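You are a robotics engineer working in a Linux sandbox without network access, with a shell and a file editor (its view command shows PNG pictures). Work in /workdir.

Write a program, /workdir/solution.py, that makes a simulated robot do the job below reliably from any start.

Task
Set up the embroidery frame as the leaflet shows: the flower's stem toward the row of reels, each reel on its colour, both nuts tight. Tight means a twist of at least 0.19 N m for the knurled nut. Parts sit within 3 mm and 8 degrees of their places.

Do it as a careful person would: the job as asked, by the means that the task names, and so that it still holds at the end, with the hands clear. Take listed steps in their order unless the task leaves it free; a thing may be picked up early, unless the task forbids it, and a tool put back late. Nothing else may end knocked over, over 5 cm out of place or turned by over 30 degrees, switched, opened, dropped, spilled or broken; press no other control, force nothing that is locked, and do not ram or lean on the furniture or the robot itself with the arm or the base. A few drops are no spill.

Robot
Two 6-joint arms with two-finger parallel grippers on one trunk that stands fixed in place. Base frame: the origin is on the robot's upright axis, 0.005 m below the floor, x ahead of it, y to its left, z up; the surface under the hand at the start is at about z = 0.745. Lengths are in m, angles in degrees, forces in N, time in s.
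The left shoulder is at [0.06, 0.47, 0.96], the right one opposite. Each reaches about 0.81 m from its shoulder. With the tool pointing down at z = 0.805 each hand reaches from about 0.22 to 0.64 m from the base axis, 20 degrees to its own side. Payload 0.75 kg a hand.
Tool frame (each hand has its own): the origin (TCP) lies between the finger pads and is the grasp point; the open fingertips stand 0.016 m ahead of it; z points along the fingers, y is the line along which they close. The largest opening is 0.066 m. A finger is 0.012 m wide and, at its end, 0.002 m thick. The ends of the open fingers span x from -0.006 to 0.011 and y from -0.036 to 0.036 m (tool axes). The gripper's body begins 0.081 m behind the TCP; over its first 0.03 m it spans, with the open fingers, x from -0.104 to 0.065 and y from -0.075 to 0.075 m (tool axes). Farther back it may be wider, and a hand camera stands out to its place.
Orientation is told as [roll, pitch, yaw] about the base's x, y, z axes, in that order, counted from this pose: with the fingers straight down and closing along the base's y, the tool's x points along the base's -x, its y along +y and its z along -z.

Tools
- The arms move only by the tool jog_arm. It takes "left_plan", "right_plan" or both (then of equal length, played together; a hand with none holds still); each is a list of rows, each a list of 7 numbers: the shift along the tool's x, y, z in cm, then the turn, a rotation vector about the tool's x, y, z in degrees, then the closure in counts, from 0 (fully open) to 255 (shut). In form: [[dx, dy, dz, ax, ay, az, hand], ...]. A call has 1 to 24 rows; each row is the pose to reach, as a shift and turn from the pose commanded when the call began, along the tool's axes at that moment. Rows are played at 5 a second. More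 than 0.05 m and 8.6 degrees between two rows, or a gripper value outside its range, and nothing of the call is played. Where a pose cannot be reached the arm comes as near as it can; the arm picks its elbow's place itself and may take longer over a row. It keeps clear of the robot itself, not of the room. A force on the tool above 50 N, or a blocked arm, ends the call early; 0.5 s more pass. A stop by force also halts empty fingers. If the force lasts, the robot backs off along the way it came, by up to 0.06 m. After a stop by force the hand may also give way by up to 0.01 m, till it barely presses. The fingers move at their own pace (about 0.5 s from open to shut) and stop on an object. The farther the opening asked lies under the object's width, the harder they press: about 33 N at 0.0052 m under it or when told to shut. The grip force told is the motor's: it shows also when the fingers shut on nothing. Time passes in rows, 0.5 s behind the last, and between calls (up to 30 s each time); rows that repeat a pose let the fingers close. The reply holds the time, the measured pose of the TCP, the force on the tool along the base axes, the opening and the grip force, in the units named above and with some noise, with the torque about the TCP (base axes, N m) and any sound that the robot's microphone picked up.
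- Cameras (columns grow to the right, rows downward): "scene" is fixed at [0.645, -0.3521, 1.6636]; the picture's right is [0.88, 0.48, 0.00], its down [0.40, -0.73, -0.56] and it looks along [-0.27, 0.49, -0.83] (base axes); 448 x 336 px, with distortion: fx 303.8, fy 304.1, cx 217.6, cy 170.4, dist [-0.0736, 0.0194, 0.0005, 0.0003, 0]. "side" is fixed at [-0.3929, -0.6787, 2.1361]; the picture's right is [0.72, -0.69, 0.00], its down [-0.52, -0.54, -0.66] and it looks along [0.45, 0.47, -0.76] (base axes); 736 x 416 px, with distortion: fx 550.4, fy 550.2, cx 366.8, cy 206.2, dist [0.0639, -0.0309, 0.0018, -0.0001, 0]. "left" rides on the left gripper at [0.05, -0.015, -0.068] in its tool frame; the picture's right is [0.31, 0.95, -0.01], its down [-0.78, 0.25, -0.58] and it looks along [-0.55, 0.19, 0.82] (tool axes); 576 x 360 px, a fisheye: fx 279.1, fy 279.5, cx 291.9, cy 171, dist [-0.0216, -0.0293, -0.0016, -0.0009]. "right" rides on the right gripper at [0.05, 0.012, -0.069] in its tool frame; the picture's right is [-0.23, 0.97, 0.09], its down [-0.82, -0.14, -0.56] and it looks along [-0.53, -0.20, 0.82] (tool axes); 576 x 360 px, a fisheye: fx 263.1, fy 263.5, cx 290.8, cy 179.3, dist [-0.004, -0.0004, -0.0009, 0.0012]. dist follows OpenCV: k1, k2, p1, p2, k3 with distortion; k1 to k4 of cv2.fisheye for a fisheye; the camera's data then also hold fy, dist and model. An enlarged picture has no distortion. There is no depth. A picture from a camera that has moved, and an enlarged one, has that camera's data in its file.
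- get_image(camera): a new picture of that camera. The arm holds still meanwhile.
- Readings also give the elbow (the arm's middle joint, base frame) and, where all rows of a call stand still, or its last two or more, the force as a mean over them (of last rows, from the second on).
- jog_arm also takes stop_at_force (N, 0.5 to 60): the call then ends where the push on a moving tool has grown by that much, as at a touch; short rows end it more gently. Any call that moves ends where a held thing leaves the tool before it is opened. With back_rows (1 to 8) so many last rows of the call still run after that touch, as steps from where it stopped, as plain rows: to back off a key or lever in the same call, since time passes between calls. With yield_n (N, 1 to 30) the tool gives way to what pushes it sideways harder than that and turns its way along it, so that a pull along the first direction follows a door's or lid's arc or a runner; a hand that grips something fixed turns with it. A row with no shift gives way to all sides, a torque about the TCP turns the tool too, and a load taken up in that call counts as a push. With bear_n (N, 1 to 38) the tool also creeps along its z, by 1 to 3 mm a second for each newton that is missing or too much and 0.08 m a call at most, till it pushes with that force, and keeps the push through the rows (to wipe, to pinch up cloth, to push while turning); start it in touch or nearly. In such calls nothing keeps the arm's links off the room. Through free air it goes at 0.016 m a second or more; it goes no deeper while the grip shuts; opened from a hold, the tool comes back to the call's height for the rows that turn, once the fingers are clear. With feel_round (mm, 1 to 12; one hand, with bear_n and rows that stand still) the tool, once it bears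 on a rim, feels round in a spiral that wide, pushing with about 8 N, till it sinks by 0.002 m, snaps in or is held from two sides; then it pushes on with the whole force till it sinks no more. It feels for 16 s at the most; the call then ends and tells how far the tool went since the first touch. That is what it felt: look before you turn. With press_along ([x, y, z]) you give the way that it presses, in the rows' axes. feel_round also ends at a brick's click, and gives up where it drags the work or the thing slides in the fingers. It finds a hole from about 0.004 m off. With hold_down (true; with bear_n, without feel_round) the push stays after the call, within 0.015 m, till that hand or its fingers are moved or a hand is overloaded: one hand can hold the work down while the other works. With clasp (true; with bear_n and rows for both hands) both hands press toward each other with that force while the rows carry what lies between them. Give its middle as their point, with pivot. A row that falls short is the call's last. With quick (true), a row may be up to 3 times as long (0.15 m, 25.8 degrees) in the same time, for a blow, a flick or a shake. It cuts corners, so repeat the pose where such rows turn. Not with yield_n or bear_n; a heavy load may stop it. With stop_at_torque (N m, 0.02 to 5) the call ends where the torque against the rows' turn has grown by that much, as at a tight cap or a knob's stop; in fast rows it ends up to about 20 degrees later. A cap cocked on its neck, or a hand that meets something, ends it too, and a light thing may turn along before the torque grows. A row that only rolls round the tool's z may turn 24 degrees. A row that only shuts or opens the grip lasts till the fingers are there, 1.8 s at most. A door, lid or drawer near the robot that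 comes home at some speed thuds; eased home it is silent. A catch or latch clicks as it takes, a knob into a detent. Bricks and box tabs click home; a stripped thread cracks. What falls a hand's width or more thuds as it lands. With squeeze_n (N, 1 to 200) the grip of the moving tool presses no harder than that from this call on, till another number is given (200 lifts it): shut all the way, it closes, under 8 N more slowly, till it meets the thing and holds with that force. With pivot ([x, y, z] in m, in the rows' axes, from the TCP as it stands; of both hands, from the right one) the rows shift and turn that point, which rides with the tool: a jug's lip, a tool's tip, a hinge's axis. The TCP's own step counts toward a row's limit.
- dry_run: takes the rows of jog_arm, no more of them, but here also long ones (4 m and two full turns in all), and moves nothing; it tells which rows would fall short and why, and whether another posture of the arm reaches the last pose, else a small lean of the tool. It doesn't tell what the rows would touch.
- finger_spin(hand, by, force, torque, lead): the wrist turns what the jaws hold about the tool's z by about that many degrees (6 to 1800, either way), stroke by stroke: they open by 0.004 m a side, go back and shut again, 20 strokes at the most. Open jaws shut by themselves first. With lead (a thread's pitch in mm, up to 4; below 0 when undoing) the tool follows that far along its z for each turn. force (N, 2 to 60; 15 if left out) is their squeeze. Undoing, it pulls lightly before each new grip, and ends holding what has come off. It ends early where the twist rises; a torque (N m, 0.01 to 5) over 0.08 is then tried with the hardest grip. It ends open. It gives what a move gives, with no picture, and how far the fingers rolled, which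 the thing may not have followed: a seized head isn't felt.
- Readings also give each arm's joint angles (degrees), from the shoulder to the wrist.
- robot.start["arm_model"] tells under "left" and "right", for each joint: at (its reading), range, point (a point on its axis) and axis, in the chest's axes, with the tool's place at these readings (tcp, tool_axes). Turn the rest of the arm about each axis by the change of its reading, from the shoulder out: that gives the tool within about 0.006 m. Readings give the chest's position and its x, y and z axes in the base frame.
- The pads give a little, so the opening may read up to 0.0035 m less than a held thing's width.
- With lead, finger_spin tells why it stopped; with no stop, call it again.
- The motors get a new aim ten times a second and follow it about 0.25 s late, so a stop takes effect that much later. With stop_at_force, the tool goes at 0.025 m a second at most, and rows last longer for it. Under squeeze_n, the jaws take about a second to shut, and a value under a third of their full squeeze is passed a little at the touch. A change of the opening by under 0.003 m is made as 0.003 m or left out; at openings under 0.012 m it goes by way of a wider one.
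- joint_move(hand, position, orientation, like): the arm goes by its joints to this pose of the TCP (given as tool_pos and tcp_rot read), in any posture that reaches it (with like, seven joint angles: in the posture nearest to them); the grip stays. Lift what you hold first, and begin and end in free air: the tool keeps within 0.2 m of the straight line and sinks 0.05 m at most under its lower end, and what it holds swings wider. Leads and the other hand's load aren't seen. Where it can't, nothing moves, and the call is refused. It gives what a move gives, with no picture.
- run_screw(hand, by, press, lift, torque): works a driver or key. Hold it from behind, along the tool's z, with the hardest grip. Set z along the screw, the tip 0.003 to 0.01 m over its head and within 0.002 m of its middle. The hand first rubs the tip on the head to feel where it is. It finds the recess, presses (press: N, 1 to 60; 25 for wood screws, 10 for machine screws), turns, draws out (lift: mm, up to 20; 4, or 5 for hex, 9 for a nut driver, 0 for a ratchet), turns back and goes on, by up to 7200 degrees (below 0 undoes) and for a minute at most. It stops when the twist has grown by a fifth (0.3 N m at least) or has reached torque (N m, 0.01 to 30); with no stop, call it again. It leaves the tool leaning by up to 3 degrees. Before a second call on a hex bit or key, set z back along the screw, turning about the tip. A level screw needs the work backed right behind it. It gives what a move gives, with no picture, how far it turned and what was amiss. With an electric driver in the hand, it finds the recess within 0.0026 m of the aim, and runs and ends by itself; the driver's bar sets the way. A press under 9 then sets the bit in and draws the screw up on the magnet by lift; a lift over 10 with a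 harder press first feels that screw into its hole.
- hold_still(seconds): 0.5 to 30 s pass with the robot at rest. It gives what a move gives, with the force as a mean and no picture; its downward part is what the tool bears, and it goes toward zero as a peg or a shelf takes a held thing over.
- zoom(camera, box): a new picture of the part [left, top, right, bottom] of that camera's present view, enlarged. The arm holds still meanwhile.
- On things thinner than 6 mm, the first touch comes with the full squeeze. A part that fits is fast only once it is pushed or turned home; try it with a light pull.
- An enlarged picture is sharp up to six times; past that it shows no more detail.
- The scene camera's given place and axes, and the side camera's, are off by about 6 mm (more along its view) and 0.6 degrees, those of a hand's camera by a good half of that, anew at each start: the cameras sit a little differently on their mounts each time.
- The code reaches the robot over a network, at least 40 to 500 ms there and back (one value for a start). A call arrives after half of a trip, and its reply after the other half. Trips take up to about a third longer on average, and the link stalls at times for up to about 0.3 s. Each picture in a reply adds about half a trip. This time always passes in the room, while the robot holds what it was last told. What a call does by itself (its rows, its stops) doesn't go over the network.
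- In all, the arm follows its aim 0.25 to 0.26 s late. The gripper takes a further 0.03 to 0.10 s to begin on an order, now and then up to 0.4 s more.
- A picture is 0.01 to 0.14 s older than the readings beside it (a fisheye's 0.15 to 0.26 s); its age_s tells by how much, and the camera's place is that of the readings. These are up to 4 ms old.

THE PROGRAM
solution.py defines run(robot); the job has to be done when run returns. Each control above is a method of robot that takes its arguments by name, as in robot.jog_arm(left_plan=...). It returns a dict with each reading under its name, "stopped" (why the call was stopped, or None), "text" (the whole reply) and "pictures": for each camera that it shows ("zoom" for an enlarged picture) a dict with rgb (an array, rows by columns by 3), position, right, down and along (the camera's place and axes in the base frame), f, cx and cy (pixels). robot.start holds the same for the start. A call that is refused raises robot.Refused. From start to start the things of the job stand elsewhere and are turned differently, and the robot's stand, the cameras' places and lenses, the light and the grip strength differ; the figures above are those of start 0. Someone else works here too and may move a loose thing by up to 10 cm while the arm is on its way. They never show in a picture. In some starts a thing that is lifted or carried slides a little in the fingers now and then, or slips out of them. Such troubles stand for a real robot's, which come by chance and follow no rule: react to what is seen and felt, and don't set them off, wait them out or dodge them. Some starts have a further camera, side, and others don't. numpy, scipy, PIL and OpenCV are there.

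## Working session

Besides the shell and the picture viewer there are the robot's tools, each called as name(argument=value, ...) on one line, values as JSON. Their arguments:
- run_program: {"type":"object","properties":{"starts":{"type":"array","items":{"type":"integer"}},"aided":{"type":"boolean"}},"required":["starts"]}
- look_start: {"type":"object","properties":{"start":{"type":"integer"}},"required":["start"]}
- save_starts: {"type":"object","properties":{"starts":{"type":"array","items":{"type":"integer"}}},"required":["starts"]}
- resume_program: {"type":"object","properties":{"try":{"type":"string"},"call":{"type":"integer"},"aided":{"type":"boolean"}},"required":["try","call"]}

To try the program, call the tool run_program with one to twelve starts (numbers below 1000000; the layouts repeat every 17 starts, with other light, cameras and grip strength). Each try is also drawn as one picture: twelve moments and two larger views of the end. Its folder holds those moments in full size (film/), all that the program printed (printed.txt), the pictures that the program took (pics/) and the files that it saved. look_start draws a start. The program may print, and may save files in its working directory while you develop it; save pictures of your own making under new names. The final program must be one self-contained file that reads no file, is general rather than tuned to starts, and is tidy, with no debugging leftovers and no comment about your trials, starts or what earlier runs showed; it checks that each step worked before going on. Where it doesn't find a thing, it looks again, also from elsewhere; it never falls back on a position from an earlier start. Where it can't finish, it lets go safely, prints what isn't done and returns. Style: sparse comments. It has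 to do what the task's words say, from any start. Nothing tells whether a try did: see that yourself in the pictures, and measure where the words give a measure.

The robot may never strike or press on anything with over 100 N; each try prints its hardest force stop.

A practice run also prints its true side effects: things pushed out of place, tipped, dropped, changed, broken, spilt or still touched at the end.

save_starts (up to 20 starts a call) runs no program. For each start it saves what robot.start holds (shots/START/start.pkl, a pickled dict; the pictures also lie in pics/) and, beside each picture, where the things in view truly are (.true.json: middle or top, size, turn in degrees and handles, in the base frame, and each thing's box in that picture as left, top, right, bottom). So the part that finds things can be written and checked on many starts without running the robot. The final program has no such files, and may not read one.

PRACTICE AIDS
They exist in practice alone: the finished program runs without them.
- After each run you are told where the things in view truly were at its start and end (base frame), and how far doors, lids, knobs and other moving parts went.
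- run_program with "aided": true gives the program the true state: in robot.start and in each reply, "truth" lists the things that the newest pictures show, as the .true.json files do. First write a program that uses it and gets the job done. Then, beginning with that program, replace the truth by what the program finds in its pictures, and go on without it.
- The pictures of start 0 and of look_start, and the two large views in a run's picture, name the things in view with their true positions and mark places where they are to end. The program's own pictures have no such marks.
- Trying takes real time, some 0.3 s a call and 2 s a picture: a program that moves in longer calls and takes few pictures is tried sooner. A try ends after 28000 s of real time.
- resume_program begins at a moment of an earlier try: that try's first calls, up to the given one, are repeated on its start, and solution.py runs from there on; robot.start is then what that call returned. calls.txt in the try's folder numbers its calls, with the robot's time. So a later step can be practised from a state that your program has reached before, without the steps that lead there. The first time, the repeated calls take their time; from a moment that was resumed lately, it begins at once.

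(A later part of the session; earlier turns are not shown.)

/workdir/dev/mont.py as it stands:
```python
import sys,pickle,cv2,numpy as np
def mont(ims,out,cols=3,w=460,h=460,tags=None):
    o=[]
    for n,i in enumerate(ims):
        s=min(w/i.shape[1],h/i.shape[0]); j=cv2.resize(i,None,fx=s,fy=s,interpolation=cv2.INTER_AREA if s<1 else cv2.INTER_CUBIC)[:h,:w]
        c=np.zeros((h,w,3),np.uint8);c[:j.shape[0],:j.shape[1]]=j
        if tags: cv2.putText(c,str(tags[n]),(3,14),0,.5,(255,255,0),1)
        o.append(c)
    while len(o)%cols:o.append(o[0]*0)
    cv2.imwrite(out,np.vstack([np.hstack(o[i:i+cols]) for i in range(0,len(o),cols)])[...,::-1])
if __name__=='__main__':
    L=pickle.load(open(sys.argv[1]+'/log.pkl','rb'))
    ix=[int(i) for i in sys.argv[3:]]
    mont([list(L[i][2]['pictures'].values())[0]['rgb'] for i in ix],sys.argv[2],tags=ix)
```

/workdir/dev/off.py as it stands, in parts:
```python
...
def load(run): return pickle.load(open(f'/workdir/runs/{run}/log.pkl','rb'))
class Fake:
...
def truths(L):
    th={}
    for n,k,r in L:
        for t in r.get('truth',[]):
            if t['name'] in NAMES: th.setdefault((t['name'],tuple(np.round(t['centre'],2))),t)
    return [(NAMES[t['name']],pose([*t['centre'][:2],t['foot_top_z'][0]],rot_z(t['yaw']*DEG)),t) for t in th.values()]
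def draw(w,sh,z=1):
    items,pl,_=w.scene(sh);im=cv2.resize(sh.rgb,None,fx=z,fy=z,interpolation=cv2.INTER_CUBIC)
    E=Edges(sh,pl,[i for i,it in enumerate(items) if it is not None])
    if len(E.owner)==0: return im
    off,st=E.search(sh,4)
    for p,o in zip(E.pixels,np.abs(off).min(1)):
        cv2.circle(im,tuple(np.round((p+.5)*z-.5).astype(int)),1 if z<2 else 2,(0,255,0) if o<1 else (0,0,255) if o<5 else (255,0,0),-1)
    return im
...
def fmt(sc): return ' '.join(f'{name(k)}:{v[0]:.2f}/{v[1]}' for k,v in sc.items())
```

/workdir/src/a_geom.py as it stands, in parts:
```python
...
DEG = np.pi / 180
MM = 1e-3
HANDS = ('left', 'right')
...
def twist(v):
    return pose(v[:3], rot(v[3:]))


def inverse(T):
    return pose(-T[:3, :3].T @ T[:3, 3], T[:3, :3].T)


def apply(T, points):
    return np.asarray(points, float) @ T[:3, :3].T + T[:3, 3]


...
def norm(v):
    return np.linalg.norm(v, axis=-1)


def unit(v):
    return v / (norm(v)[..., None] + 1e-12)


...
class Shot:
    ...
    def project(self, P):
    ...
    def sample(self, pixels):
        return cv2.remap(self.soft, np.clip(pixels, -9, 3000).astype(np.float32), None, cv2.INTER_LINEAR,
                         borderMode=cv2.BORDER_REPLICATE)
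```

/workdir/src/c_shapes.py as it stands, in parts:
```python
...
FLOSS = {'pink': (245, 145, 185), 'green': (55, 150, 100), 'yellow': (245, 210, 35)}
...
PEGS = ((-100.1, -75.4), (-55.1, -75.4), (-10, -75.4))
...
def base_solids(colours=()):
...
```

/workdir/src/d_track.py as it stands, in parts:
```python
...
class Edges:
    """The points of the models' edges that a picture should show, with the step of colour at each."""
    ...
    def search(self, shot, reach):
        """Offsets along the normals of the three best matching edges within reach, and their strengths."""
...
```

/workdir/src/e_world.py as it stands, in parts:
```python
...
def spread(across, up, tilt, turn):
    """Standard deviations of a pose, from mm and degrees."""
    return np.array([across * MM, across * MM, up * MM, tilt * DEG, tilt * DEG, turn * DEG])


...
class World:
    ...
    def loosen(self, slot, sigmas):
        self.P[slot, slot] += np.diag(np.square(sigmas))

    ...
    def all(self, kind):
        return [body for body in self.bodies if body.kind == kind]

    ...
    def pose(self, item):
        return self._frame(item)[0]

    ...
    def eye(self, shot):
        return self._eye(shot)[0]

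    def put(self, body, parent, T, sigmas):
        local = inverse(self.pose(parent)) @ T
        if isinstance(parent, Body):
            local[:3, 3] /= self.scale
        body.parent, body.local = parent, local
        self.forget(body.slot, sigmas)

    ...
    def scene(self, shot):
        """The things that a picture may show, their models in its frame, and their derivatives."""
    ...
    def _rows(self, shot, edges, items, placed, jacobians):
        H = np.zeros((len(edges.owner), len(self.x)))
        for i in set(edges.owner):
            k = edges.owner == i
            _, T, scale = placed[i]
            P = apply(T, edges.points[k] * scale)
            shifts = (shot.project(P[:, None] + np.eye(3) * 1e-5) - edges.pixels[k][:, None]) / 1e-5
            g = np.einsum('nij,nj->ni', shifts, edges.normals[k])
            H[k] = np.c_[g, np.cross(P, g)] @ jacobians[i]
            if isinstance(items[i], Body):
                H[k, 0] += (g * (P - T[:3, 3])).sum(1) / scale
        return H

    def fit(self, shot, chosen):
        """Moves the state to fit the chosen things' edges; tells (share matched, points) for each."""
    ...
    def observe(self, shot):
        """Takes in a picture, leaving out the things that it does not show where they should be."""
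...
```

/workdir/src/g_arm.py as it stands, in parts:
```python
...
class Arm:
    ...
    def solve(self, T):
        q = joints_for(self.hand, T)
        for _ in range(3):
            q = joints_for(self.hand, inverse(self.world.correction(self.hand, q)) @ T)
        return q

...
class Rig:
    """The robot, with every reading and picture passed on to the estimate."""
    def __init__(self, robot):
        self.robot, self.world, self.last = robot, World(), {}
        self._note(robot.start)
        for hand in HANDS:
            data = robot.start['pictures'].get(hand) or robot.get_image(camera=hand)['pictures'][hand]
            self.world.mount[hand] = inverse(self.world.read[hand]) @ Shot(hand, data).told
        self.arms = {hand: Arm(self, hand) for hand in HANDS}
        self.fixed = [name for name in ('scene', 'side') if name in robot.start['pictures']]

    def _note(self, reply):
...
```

View /workdir/pics/m1.png

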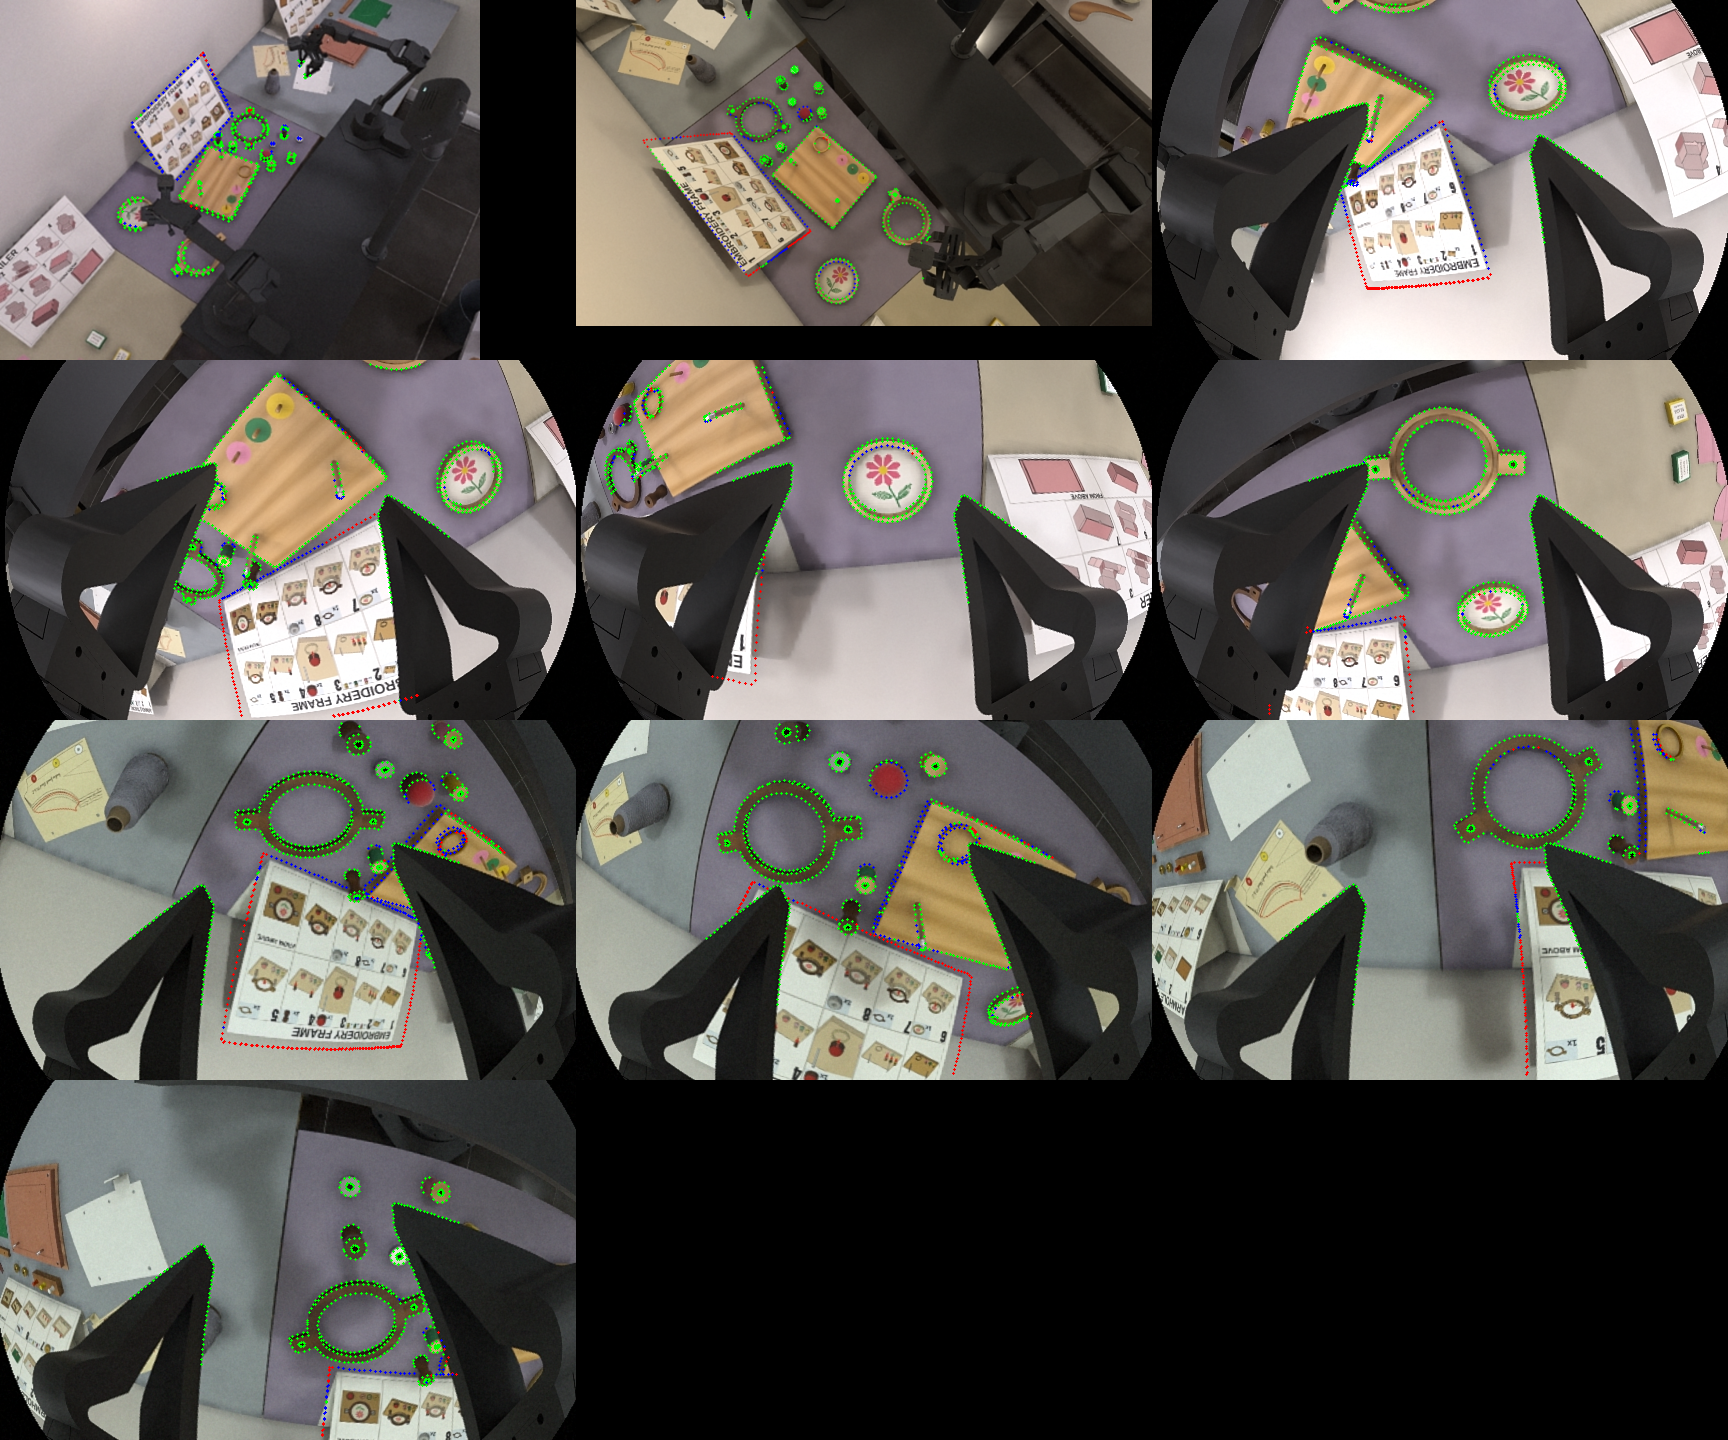

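```bash
cd /workdir && cat > t.py <<'E'
exec(open('dev/off.py').read())
import copy
ims=[]
for st in (4,):
    L=load(f'008_start{st}');rig=Rig(Fake(L));w=rig.world;tr=truths(L)
    w.x[1]=tr[0][1][2,3]-.743
    for k,T,t in tr:
        b=[b for b in w.all(k) if not b.known][0];w.put(b,None,T,spread(3,0,0,3))
    w.base.solids=base_solids(('yellow','green','pink'))
    for i,(n,k,r) in enumerate(L):
        rig._note(r)
        if n=='get_image' and k['camera'] in HANDS:
            sh=Shot(k['camera'],r['pictures'][k['camera']]);t=time.time();sc=w.observe(sh)
            print(i,sh.camera,'%.2fs'%(time.time()-t),fmt(sc))
            if i in(9,17):
                c=(slice(0,240*4),slice(170*4,410*4)) if i==9 else (slice(30*4,270*4),slice(280*4,520*4))
                ims.append(draw(w,sh,4)[c])
                v=copy.deepcopy(w);v.loosen(v.base.slot,spread(3,3,1,1));print('   free',fmt(v.fit(sh,[v.base])),(v.x-w.x)[v.base.slot]/([MM]*3+[DEG]*3));ims.append(draw(v,sh,4)[c])
    print(w.scale,[t['size'][0]/.26 for k,T,t in tr if k=='base'],w.table,tr[0][1][2,3])
    for b in w.bodies: print(b.kind,w.x[b.slot][:2]/MM)
    mont(ims,'pics/m1.png',cols=2,w=800,h=800)
E
python3 t.py
```

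```text
7 left 0.19s base:0.72/162 cradle:0.82/35 hoop:0.77/114 post:0.31/17 left:0.98/43
9 left 0.08s base:0.56/255 cradle:0.86/12 ring:0.79/95 hoop:0.78/112 green:0.70/30 post:0.73/26 left:0.98/43
   free base:0.67/260 [-0.88 -0.43  1.55 -0.09 -0.04 -0.02]
11 left 0.03s base:0.55/171 ring:0.72/68 hoop:0.68/135 cushion:0.46/10 green:0.58/19 left:0.97/43
13 left 0.04s base:0.59/86 cradle:0.71/255 hoop:0.76/106 left:0.99/43
15 right 0.23s base:0.13/139 ring:0.79/205 hoop:0.13/10 cushion:0.48/22 pink:0.73/29 green:0.61/29 yellow:0.70/30 post:0.55/29 post:0.62/30 nut:0.60/21 right:0.89/50
17 right 0.12s base:0.17/236 ring:0.72/203 hoop:0.58/55 cushion:0.12/26 green:0.67/29 yellow:0.73/28 post:0.50/30 post:0.49/26 nut:0.56/22 right:0.97/50
   free base:0.55/235 [-1.99 -0.87  3.   -0.03 -0.19 -0.1 ]
19 right 0.06s base:0.16/88 ring:0.69/184 green:0.64/28 post:0.57/20 right:0.93/50
21 right 0.09s base:0.02/15 ring:0.78/195 pink:0.68/27 green:0.56/26 post:0.69/29 post:0.62/31 nut:0.58/19 nut:0.69/22 right:0.96/50
1.0733804144102013 [1.076923076923077] 0.7453624323694777 0.741
base [3.12 3.02]
leaflet [0. 0.]
cradle [-0.08  4.59]
ring [-0.52  0.03]
hoop [-4.33 -2.97]
cushion [-0.4   1.76]
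pink [-0.7   0.74]
green [ 0.47 -1.2 ]
yellow [0.69 0.11]
post [0.93 0.3 ]
post [-0.2   0.82]
nut [0.54 0.22]
nut [-0.85 -0.21]
```

View /workdir/pics/m1.png

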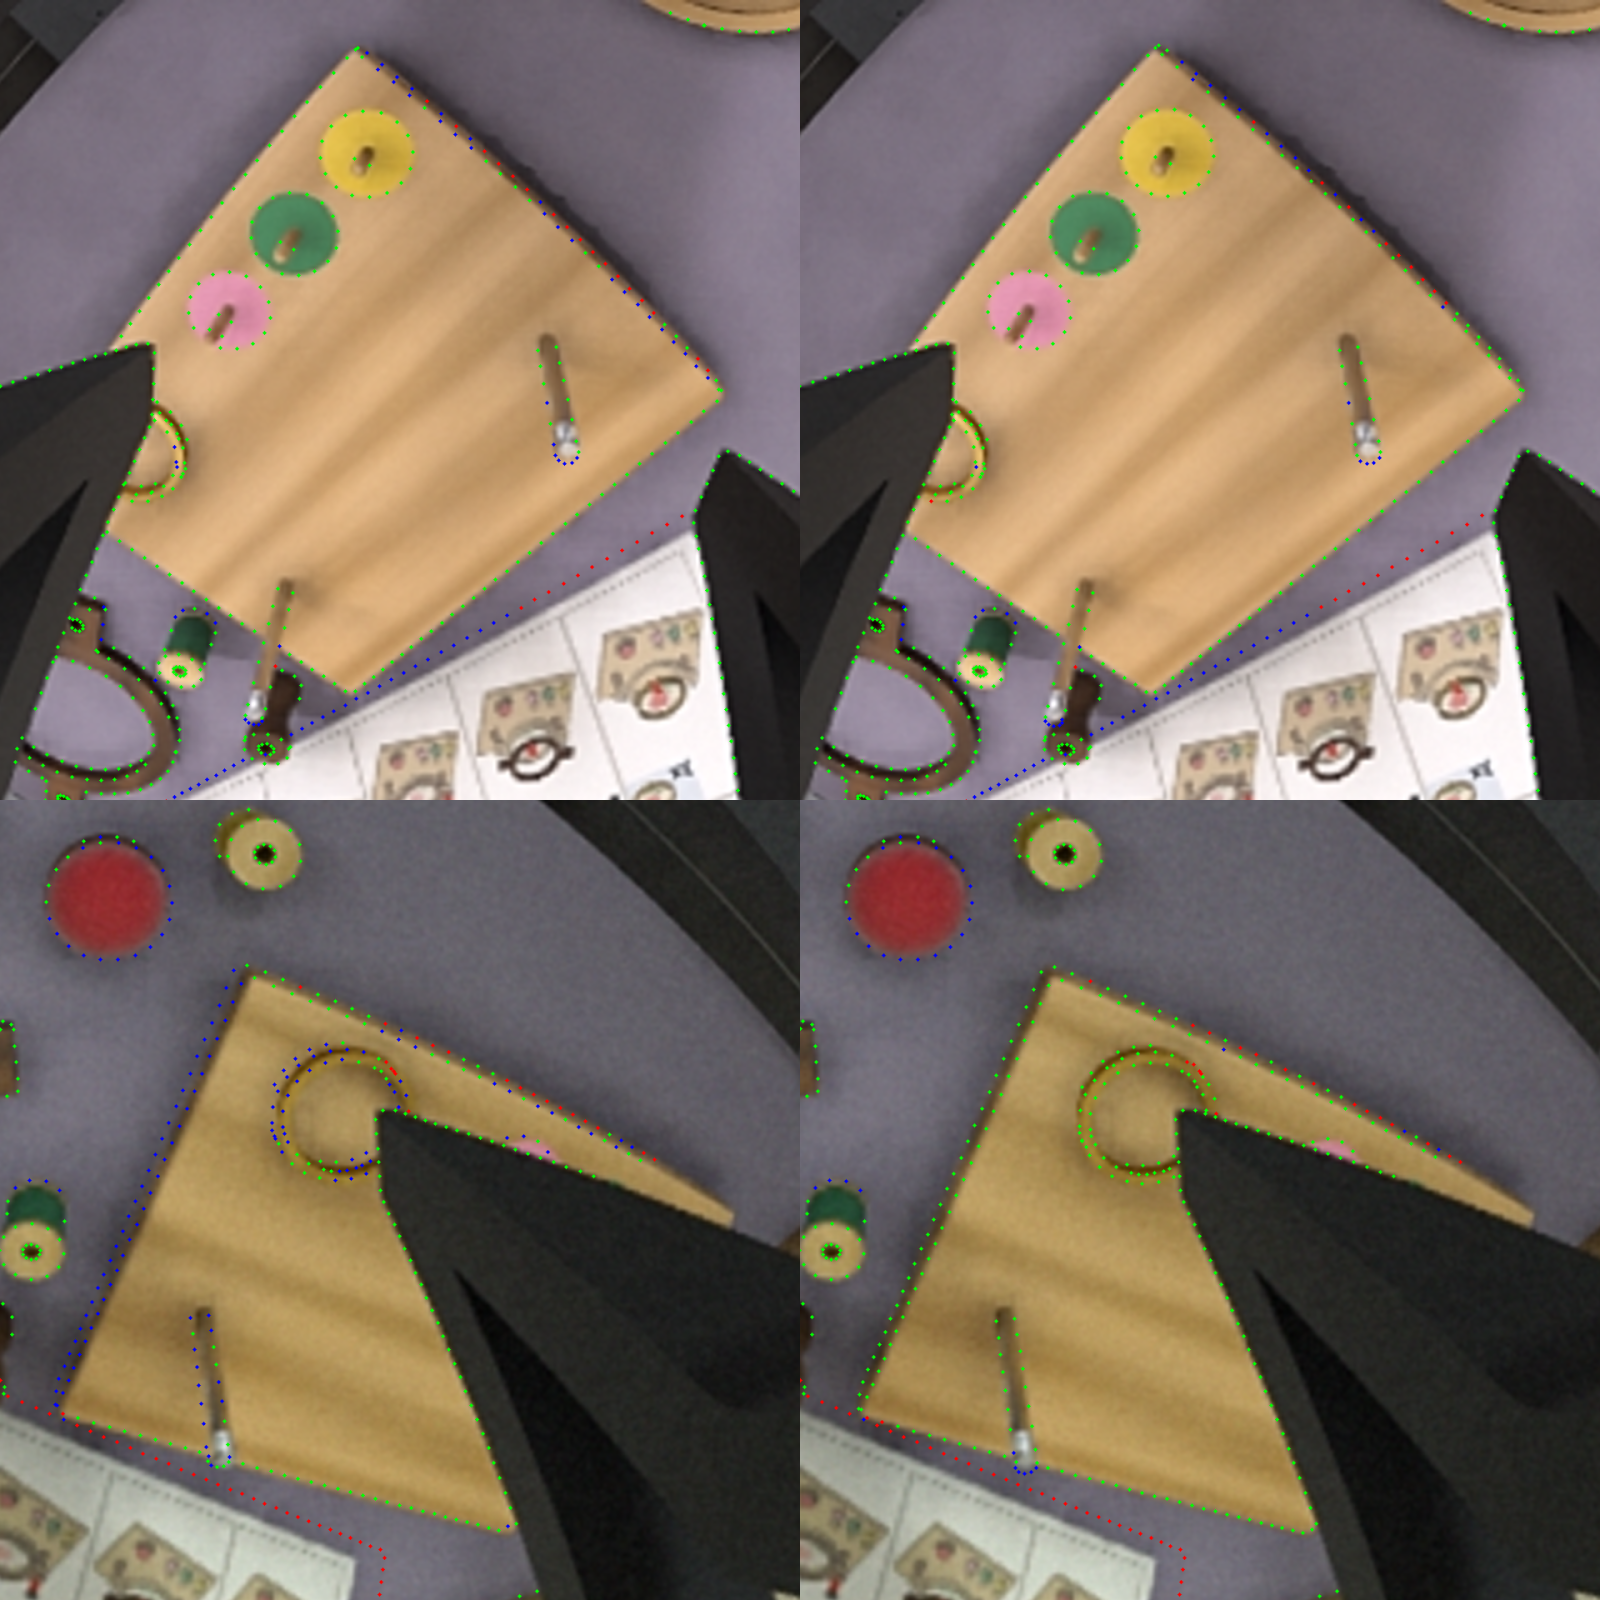

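```bash
cd /workdir && cat > t.py <<'E'
exec(open('dev/off.py').read())
import copy
def campts(pl,E):
    P=np.zeros((len(E.owner),3))
    for i in set(E.owner): P[E.owner==i]=apply(pl[i][1],E.points[E.owner==i]*pl[i][2])
    return P
def order(w,sh):
    P=apply(inverse(w.eye(sh))@w.pose(w.base),np.array([[[x+dx,y+dy,20] for dx,dy in((11,0),(-11,0),(0,11),(0,-11),(8,8))] for x,y in PEGS])*MM*w.scale)
    c=np.median(sh.sample(sh.project(P)),1)
    return min(itertools.permutations(FLOSS),key=lambda o:sum(norm(unit(c[i])-unit(np.array(FLOSS[n],float))) for i,n in enumerate(o)))
for st in (4,1,6,10,12,15):
    L=load(f'008_start{st}');rig=Rig(Fake(L));w=rig.world;tr=truths(L)
    w.x[1]=tr[0][1][2,3]-.743;w.x[0]=[t['size'][0]/.26 for k,T,t in tr if k=='base'][0]-1;w.P[0,0]=.001**2;w.P[1,1]=.0005**2
    for k,T,t in tr:
        b=[b for b in w.all(k) if not b.known]
        if b: w.put(b[0],None,T,spread(.35,0,0,.35))
    print('start',st)
    for i,(n,k,r) in enumerate(L):
        rig._note(r)
        if n=='get_image':
            sh=Shot(k['camera'],r['pictures'][k['camera']]);sc=w.observe(sh)
            if k['camera']==rig.fixed[-1]: o=order(w,sh);w.base.solids=base_solids(o);print(o)
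            if k['camera'] not in HANDS: continue
            items,pl,_=w.scene(sh);want=[i for i,it in enumerate(items) if isinstance(it,Body) and it.kind not in('leaflet','cushion')]
            tot=np.zeros(9);f0=sh.focal.copy()
            for it in range(5):
                E=Edges(sh,pl,want);off,s=E.search(sh,4);P=campts(pl,E)
                g=np.einsum('nij,nj->ni',(sh.project(P[:,None]+np.eye(3)*1e-5)-E.pixels[:,None])/1e-5,E.normals)
                J=np.c_[g,np.cross(P,g),((E.pixels-sh.centre)*E.normals).sum(1),E.normals]
                ww=s/(1+(off/(1.5 if it<3 else .7))**2)**2;kk=ww.argmax(1);a=np.arange(len(kk));ww=ww[a,kk];o_=off[a,kk]
                H=J.T@(J*ww[:,None])/.5**2+np.diag([0]*6+[1/.05**2,1/25,1/25]);x=np.linalg.solve(H,J.T@(ww*o_)/.5**2);tot+=x
                pl=[(so,twist(x[:6])@T if j in want else T,sc_) for j,(so,T,sc_) in enumerate(pl)];sh.focal=sh.focal*(1+x[6]);sh.centre=sh.centre+x[7:]
            sd=np.sqrt(np.diag(np.linalg.inv(H)))
            print(i,sh.camera,'base %.2f'%sc.get(w.base,(0,))[0],'match %.2f'%ww.mean(),len(ww),'f%% %.2f +- %.2f'%(tot[6]*100,sd[6]*100),'c',tot[7:],sd[7:])
    for h in HANDS: print(h,w.x[w.offset[h]]/DEG,w.x[w.stand[h]][:3]/MM,w.x[w.cameras[h]][:3]/MM)
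E
python3 t.py
```

```text
start 4
('yellow', 'green', 'pink')
7 left base 0.60 match 0.75 312 f% -1.59 +- 0.43 c [ 7.55 -0.03] [2.22 1.77]
9 left base 0.39 match 0.65 548 f% -0.46 +- 0.20 c [-2.73 -1.96] [1.35 0.93]
11 left base 0.32 match 0.68 377 f% -1.68 +- 0.39 c [-5.92 -3.97] [1.56 1.37]
13 left base 0.56 match 0.73 434 f% -0.26 +- 0.65 c [ 4.27 -2.42] [2.62 2.03]
15 right base 0.16 match 0.55 546 f% 2.25 +- 0.42 c [ 7.03 11.55] [2.16 1.73]
17 right base 0.32 match 0.57 618 f% -0.90 +- 0.22 c [-1.84 -2.33] [1.14 1.14]
19 right base 0.33 match 0.64 344 f% 4.86 +- 1.32 c [-5.67 10.36] [2.43 2.94]
21 right base 0.19 match 0.68 374 f% 0.62 +- 0.62 c [ 0.8  -6.04] [2.42 2.46]
left [ 0.19 -1.4   0.59 -1.49 -3.7   2.69] [-7.73  0.47 -4.62] [ 3.45  2.   -4.92]
right [ 0.41  0.1   0.1  -1.02 -0.75  1.74] [-1.4   0.62  0.87] [ 0.28 -2.86  0.28]
start 1
('pink', 'green', 'yellow')
8 left base 0.59 match 0.70 503 f% 0.09 +- 0.60 c [-4.2   5.75] [3.15 1.69]
10 left base 0.57 match 0.67 567 f% -1.15 +- 0.31 c [-3.07 -3.52] [1.54 0.93]
12 left base 0.64 match 0.78 611 f% 0.59 +- 0.39 c [ 3.41 -0.17] [1.44 0.89]
14 left base 0.48 match 0.70 507 f% 0.22 +- 0.49 c [-4.49  7.73] [2.63 1.74]
16 right base 0.51 match 0.67 379 f% -0.60 +- 0.32 c [ 5.78 -1.28] [2.21 2.26]
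18 right base 0.40 match 0.65 583 f% -1.03 +- 0.24 c [ 1.19 -3.55] [1.22 1.22]
20 right base 0.50 match 0.75 221 f% -3.48 +- 1.09 c [  7.96 -11.05] [2.6  2.81]
22 right base 0.51 match 0.72 302 f% 1.06 +- 0.68 c [8.03 5.89] [2.75 2.92]
left [ 0.42 -0.11 -0.33 -1.15  1.92 -0.93] [ 4.46 -0.21 -4.8 ] [ 1.65 -0.05 -2.39]
right [-0.17 -0.39  0.09  1.46 -1.9  -0.23] [-4.45 -1.36 -1.93] [-0.2  -1.17 -2.41]
start 6
('yellow', 'pink', 'green')
7 left base 0.47 match 0.59 480 f% -0.94 +- 0.26 c [-0.84 -2.94] [1.63 1.02]
9 left base 0.45 match 0.66 631 f% -1.41 +- 0.17 c [-1.18 -1.94] [0.89 0.63]
11 left base 0.58 match 0.61 311 f% -0.79 +- 0.31 c [ 3.66 -0.74] [1.63 1.01]
13 left base 0.39 match 0.61 461 f% -2.03 +- 0.52 c [-3.44  1.11] [2.27 1.53]
15 right base 0.00 match 0.49 198 f% -3.77 +- 1.63 c [15.81  0.44] [4.28 3.92]
17 right base 0.10 match 0.56 344 f% -0.27 +- 0.92 c [4.55 3.03] [3.08 2.59]
19 right base 0.58 match 0.66 205 f% 2.37 +- 1.21 c [-1.12  3.6 ] [3.23 3.19]
21 right base 0.00 match 0.59 35 f% -0.01 +- 4.92 c [-0.88  1.65] [4.97 4.97]
left [-0.09  0.14  0.06  0.63  0.39 -2.15] [ 2.08  0.23 -1.97] [-1.13 -1.32  3.  ]
right [ 1.69  0.18 -0.21 -4.1  -1.01  4.21] [-0.22  0.14 -0.62] [-3.04  0.3  -5.36]
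start 10
('yellow', 'green', 'pink')
7 left base 0.00 match 0.78 334 f% -1.12 +- 1.31 c [-2.15  0.58] [3.42 1.93]
9 left base 0.66 match 0.74 337 f% 0.61 +- 0.54 c [-0.01  3.  ] [2.16 2.17]
11 left base 0.59 match 0.67 160 f% 3.56 +- 1.39 c [ 6.17 17.62] [4.38 3.94]
13 left base 0.00 match 0.85 161 f% -0.63 +- 1.65 c [0.4  2.76] [4.62 4.76]
15 right base 0.53 match 0.58 421 f% 0.26 +- 0.52 c [5.13 4.95] [2.01 1.87]
17 right base 0.50 match 0.65 599 f% -0.93 +- 0.17 c [ 2.82 -1.49] [1.05 0.93]
19 right base 0.65 match 0.68 319 f% -1.16 +- 0.46 c [ 2.96 -2.63] [1.26 1.22]
21 right base 0.49 match 0.60 350 f% 0.45 +- 0.57 c [-5.57 -0.77] [2.93 2.46]
left [-0.87  0.33 -0.1   2.65  1.21 -0.71] [ 2.79 -1.9  -0.21] [-2.76 -0.46 -1.54]
right [ 0.07 -0.41 -0.28  0.3  -0.04  1.17] [-1.7   0.5  -4.44] [0.81 2.24 0.31]
start 12
('green', 'pink', 'yellow')
7 left base 0.71 match 0.72 527 f% 0.35 +- 0.31 c [-3.11 -1.01] [2.34 1.68]
9 left base 0.54 match 0.66 580 f% -0.96 +- 0.27 c [ 0.46 -5.86] [1.24 1.07]
11 left base 0.52 match 0.69 483 f% 0.03 +- 0.48 c [ 1.95 -1.3 ] [1.8  1.07]
13 left base 0.45 match 0.70 393 f% -0.55 +- 0.64 c [ 0.31 -0.21] [3.12 2.21]
15 right base 0.32 match 0.67 466 f% -0.08 +- 0.34 c [3.04 6.61] [2.08 1.99]
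17 right base 0.31 match 0.64 591 f% -1.07 +- 0.17 c [2.36 0.42] [1.26 1.17]
19 right base 0.08 match 0.66 263 f% 5.73 +- 1.03 c [-3.18 14.98] [3.47 2.86]
21 right base 0.08 match 0.75 293 f% 0.08 +- 0.91 c [6.26 4.25] [3.93 2.86]
left [-0.74  0.23 -0.42  2.35  2.31 -2.54] [ 5.19 -1.69 -3.11] [ 2.41 -2.33  0.62]
right [ 0.35 -0.06 -0.09 -0.74 -0.59  2.51] [-1.87  0.23 -1.36] [ 3.06 -1.3   6.55]
start 15
('yellow', 'pink', 'green')
7 left base 0.47 match 0.64 495 f% -1.25 +- 0.57 c [ 1.79 -0.9 ] [2.39 1.78]
9 left base 0.62 match 0.70 585 f% -1.13 +- 0.30 c [-2.43 -2.85] [1.11 1.44]
11 left base 0.57 match 0.57 356 f% -0.74 +- 1.17 c [-0.68 -1.44] [2.86 1.88]
13 left base 0.45 match 0.71 380 f% -1.07 +- 0.83 c [-0.37  0.11] [2.44 2.95]
15 right base 0.59 match 0.59 462 f% 2.46 +- 0.42 c [ 2.74 10.  ] [2.81 2.23]
17 right base 0.50 match 0.58 626 f% -1.22 +- 0.24 c [-5.93 -6.52] [1.44 1.19]
19 right base 0.39 match 0.62 456 f% -3.62 +- 0.44 c [  4.39 -11.03] [1.33 1.27]
21 right base 0.35 match 0.64 298 f% 3.49 +- 0.68 c [-15.17  -6.87] [3.49 2.67]
left [-0.98 -0.05 -0.16  2.81  0.91 -0.17] [ 1.54 -2.02 -3.72] [-1.02 -0.71 -0.32]
right [-0.89 -0.26 -0.26  2.87 -0.45 -1.73] [-2.6  -0.72 -1.29] [ 1.23 -2.72 -0.25]
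```

```bash
cd /workdir && cat > t.py <<'E'
exec(open('dev/off.py').read())
import copy
def campts(pl,E):
    P=np.zeros((len(E.owner),3))
    for i in set(E.owner): P[E.owner==i]=apply(pl[i][1],E.points[E.owner==i]*pl[i][2])
    return P
def order(w,sh):
    P=apply(inverse(w.eye(sh))@w.pose(w.base),np.array([[[x+dx,y+dy,20] for dx,dy in((11,0),(-11,0),(0,11),(0,-11),(8,8))] for x,y in PEGS])*MM*w.scale)
    c=np.median(sh.sample(sh.project(P)),1)
    return min(itertools.permutations(FLOSS),key=lambda o:sum(norm(unit(c[i])-unit(np.array(FLOSS[n],float))) for i,n in enumerate(o)))
V=[]
for st in (4,1,6,10,12,15):
    L=load(f'008_start{st}');rig=Rig(Fake(L));w=rig.world;tr=truths(L)
    s=[t['size'][0]/.26 for k,T,t in tr if k=='base'][0]
    print(st,[(k,np.round(np.array(t['size'])/s*1000,1)) for k,T,t in tr if k in('base','ring','hoop','cradle')])
    w.x[1]=tr[0][1][2,3]-.743;w.x[0]=s-1;w.P[0,0]=0;w.P[1,1]=0
    for k,T,t in tr:
        b=[b for b in w.all(k) if not b.known]
        if b: w.put(b[0],None,T,spread(.3,2 if k=='base' else 0,0,.35))
    for i,(n,k,r) in enumerate(L):
        rig._note(r)
        if n=='get_image':
            sh=Shot(k['camera'],r['pictures'][k['camera']]);sc=w.observe(sh)
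            if k['camera']==rig.fixed[-1]: o=order(w,sh);w.base.solids=base_solids(o)
            if k['camera'] in HANDS: V.append([sh,*w.scene(sh)[:2]]);print('%.2f'%sc.get(w.base,(0,))[0],end=' ')
    print(w.x[w.base.slot]/([MM]*3+[DEG]*3))
kinds=['base','ring','cradle','hoop'];G=np.zeros(8)
for it in range(5):
    A=np.zeros((8,8));B=np.zeros(8);ws=[]
    for v in V:
        sh,items,pl0=v;want=[i for i,it in enumerate(items) if isinstance(it,Body) and it.kind not in('leaflet','cushion')]
        for rep in range(2):
            pl=list(v[2])
            for j in want:
                if items[j].kind in kinds: m=kinds.index(items[j].kind);pl[j]=(pl[j][0],pl[j][1]@pose([0,0,G[2*m]]),pl[j][2]*(1+G[2*m+1]))
            E=Edges(sh,pl,want);off,s=E.search(sh,4);P=campts(pl,E)
            g=np.einsum('nij,nj->ni',(sh.project(P[:,None]+np.eye(3)*1e-5)-E.pixels[:,None])/1e-5,E.normals)
            J=np.c_[g,np.cross(P,g)];K=np.zeros((len(J),8))
            for j in want:
                if items[j].kind in kinds: m=kinds.index(items[j].kind);k=E.owner==j;K[k,2*m]=g[k]@pl[j][1][:3,2];K[k,2*m+1]=(g[k]*(P[k]-pl[j][1][:3,3])).sum(1)
            ww=s/(1+(off/1.)**2)**2;kk=ww.argmax(1);a=np.arange(len(kk));ww=ww[a,kk];o_=off[a,kk]
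            H=J.T@(J*ww[:,None]);x=np.linalg.solve(H,J.T@(ww*o_))
            v[2]=[(so,twist(x)@T if j in want else T,sc_) for j,(so,T,sc_) in enumerate(v[2])]
        K=K-J@np.linalg.solve(H,J.T@(K*ww[:,None]));A+=K.T@(K*ww[:,None]);B+=K.T@(ww*o_);ws.append(ww.mean())
    G+=np.linalg.solve(A,B)*1.3;print(np.mean(ws),G*([1e3,100]*4),np.sqrt(np.diag(np.linalg.inv(A)))*([1e3,100]*4))
E
python3 t.py
```

```text
4 [('base', array([260. , 214.5, 114.2])), ('cradle', array([211.7, 147.6,  20.4])), ('hoop', array([128.1, 128.1,  15.8])), ('ring', array([211.7, 147.6,  10.2]))]
0.63 0.60 0.21 0.61 0.40 0.54 0.64 0.39 [-0.14  0.18  2.78  0.    0.    0.22]
1 [('base', array([260. , 215.7, 114.9])), ('cradle', array([212. , 147.9,  20.7])), ('hoop', array([128.1, 128.1,  16. ])), ('ring', array([212. , 147.9,  10.4]))]
0.65 0.73 0.65 0.54 0.75 0.64 0.71 0.68 [ 0.16 -0.01  2.87  0.    0.   -0.41]
6 [('base', array([260. , 215.1, 114.9])), ('cradle', array([212. , 148.3,  19.8])), ('hoop', array([128.4, 128.4,  15.7])), ('ring', array([212. , 148.3,  10.4]))]
0.59 0.62 0.61 0.51 0.00 0.59 0.75 0.00 [-0.25 -0.18  2.37  0.    0.    0.15]
10 [('base', array([260. , 215.6, 114.5])), ('cradle', array([212.5, 148.6,  20.6])), ('hoop', array([127.9, 127.9,  16.5])), ('ring', array([212.5, 148.6,  10.3]))]
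0.00 0.82 0.59 0.00 0.56 0.69 0.72 0.68 [-0.07  0.14  2.74  0.    0.   -0.15]
12 [('base', array([260. , 215.5, 115. ])), ('cradle', array([211.7, 147.9,  20.3])), ('hoop', array([128.6, 128.6,  16.4])), ('ring', array([211.7, 147.9,   9.7]))]
0.73 0.67 0.53 0.52 0.64 0.61 0.71 0.54 [ 0.18 -0.21  2.75  0.    0.   -0.03]
15 [('base', array([260. , 214.4, 114.5])), ('cradle', array([211.5, 147.5,  20.4])), ('hoop', array([128.1, 128.1,  15.5])), ('ring', array([211.5, 147.5,   9.7]))]
0.69 0.67 0.58 0.55 0.69 0.63 0.63 0.57 [0.14 0.27 2.7  0.   0.   0.15]
0.7532670408944023 [ 0.65  0.05 -0.01 -0.15  0.05  0.15  0.4   0.09] [0.16 0.03 0.17 0.06 0.32 0.09 0.21 0.07]
0.7601963089731975 [ 0.73  0.05  0.04 -0.16  0.07  0.16  0.46  0.09] [0.16 0.03 0.17 0.06 0.32 0.09 0.21 0.07]
0.7602280587561988 [ 0.76  0.05  0.05 -0.16  0.09  0.16  0.48  0.1 ] [0.16 0.03 0.17 0.06 0.32 0.09 0.2  0.07]
0.7602653446359696 [ 0.76  0.05  0.05 -0.16  0.09  0.16  0.48  0.1 ] [0.16 0.03 0.17 0.06 0.32 0.09 0.2  0.07]
0.760275227425946 [ 0.77  0.05  0.05 -0.16  0.09  0.16  0.48  0.1 ] [0.16 0.03 0.17 0.06 0.32 0.09 0.2  0.07]
```

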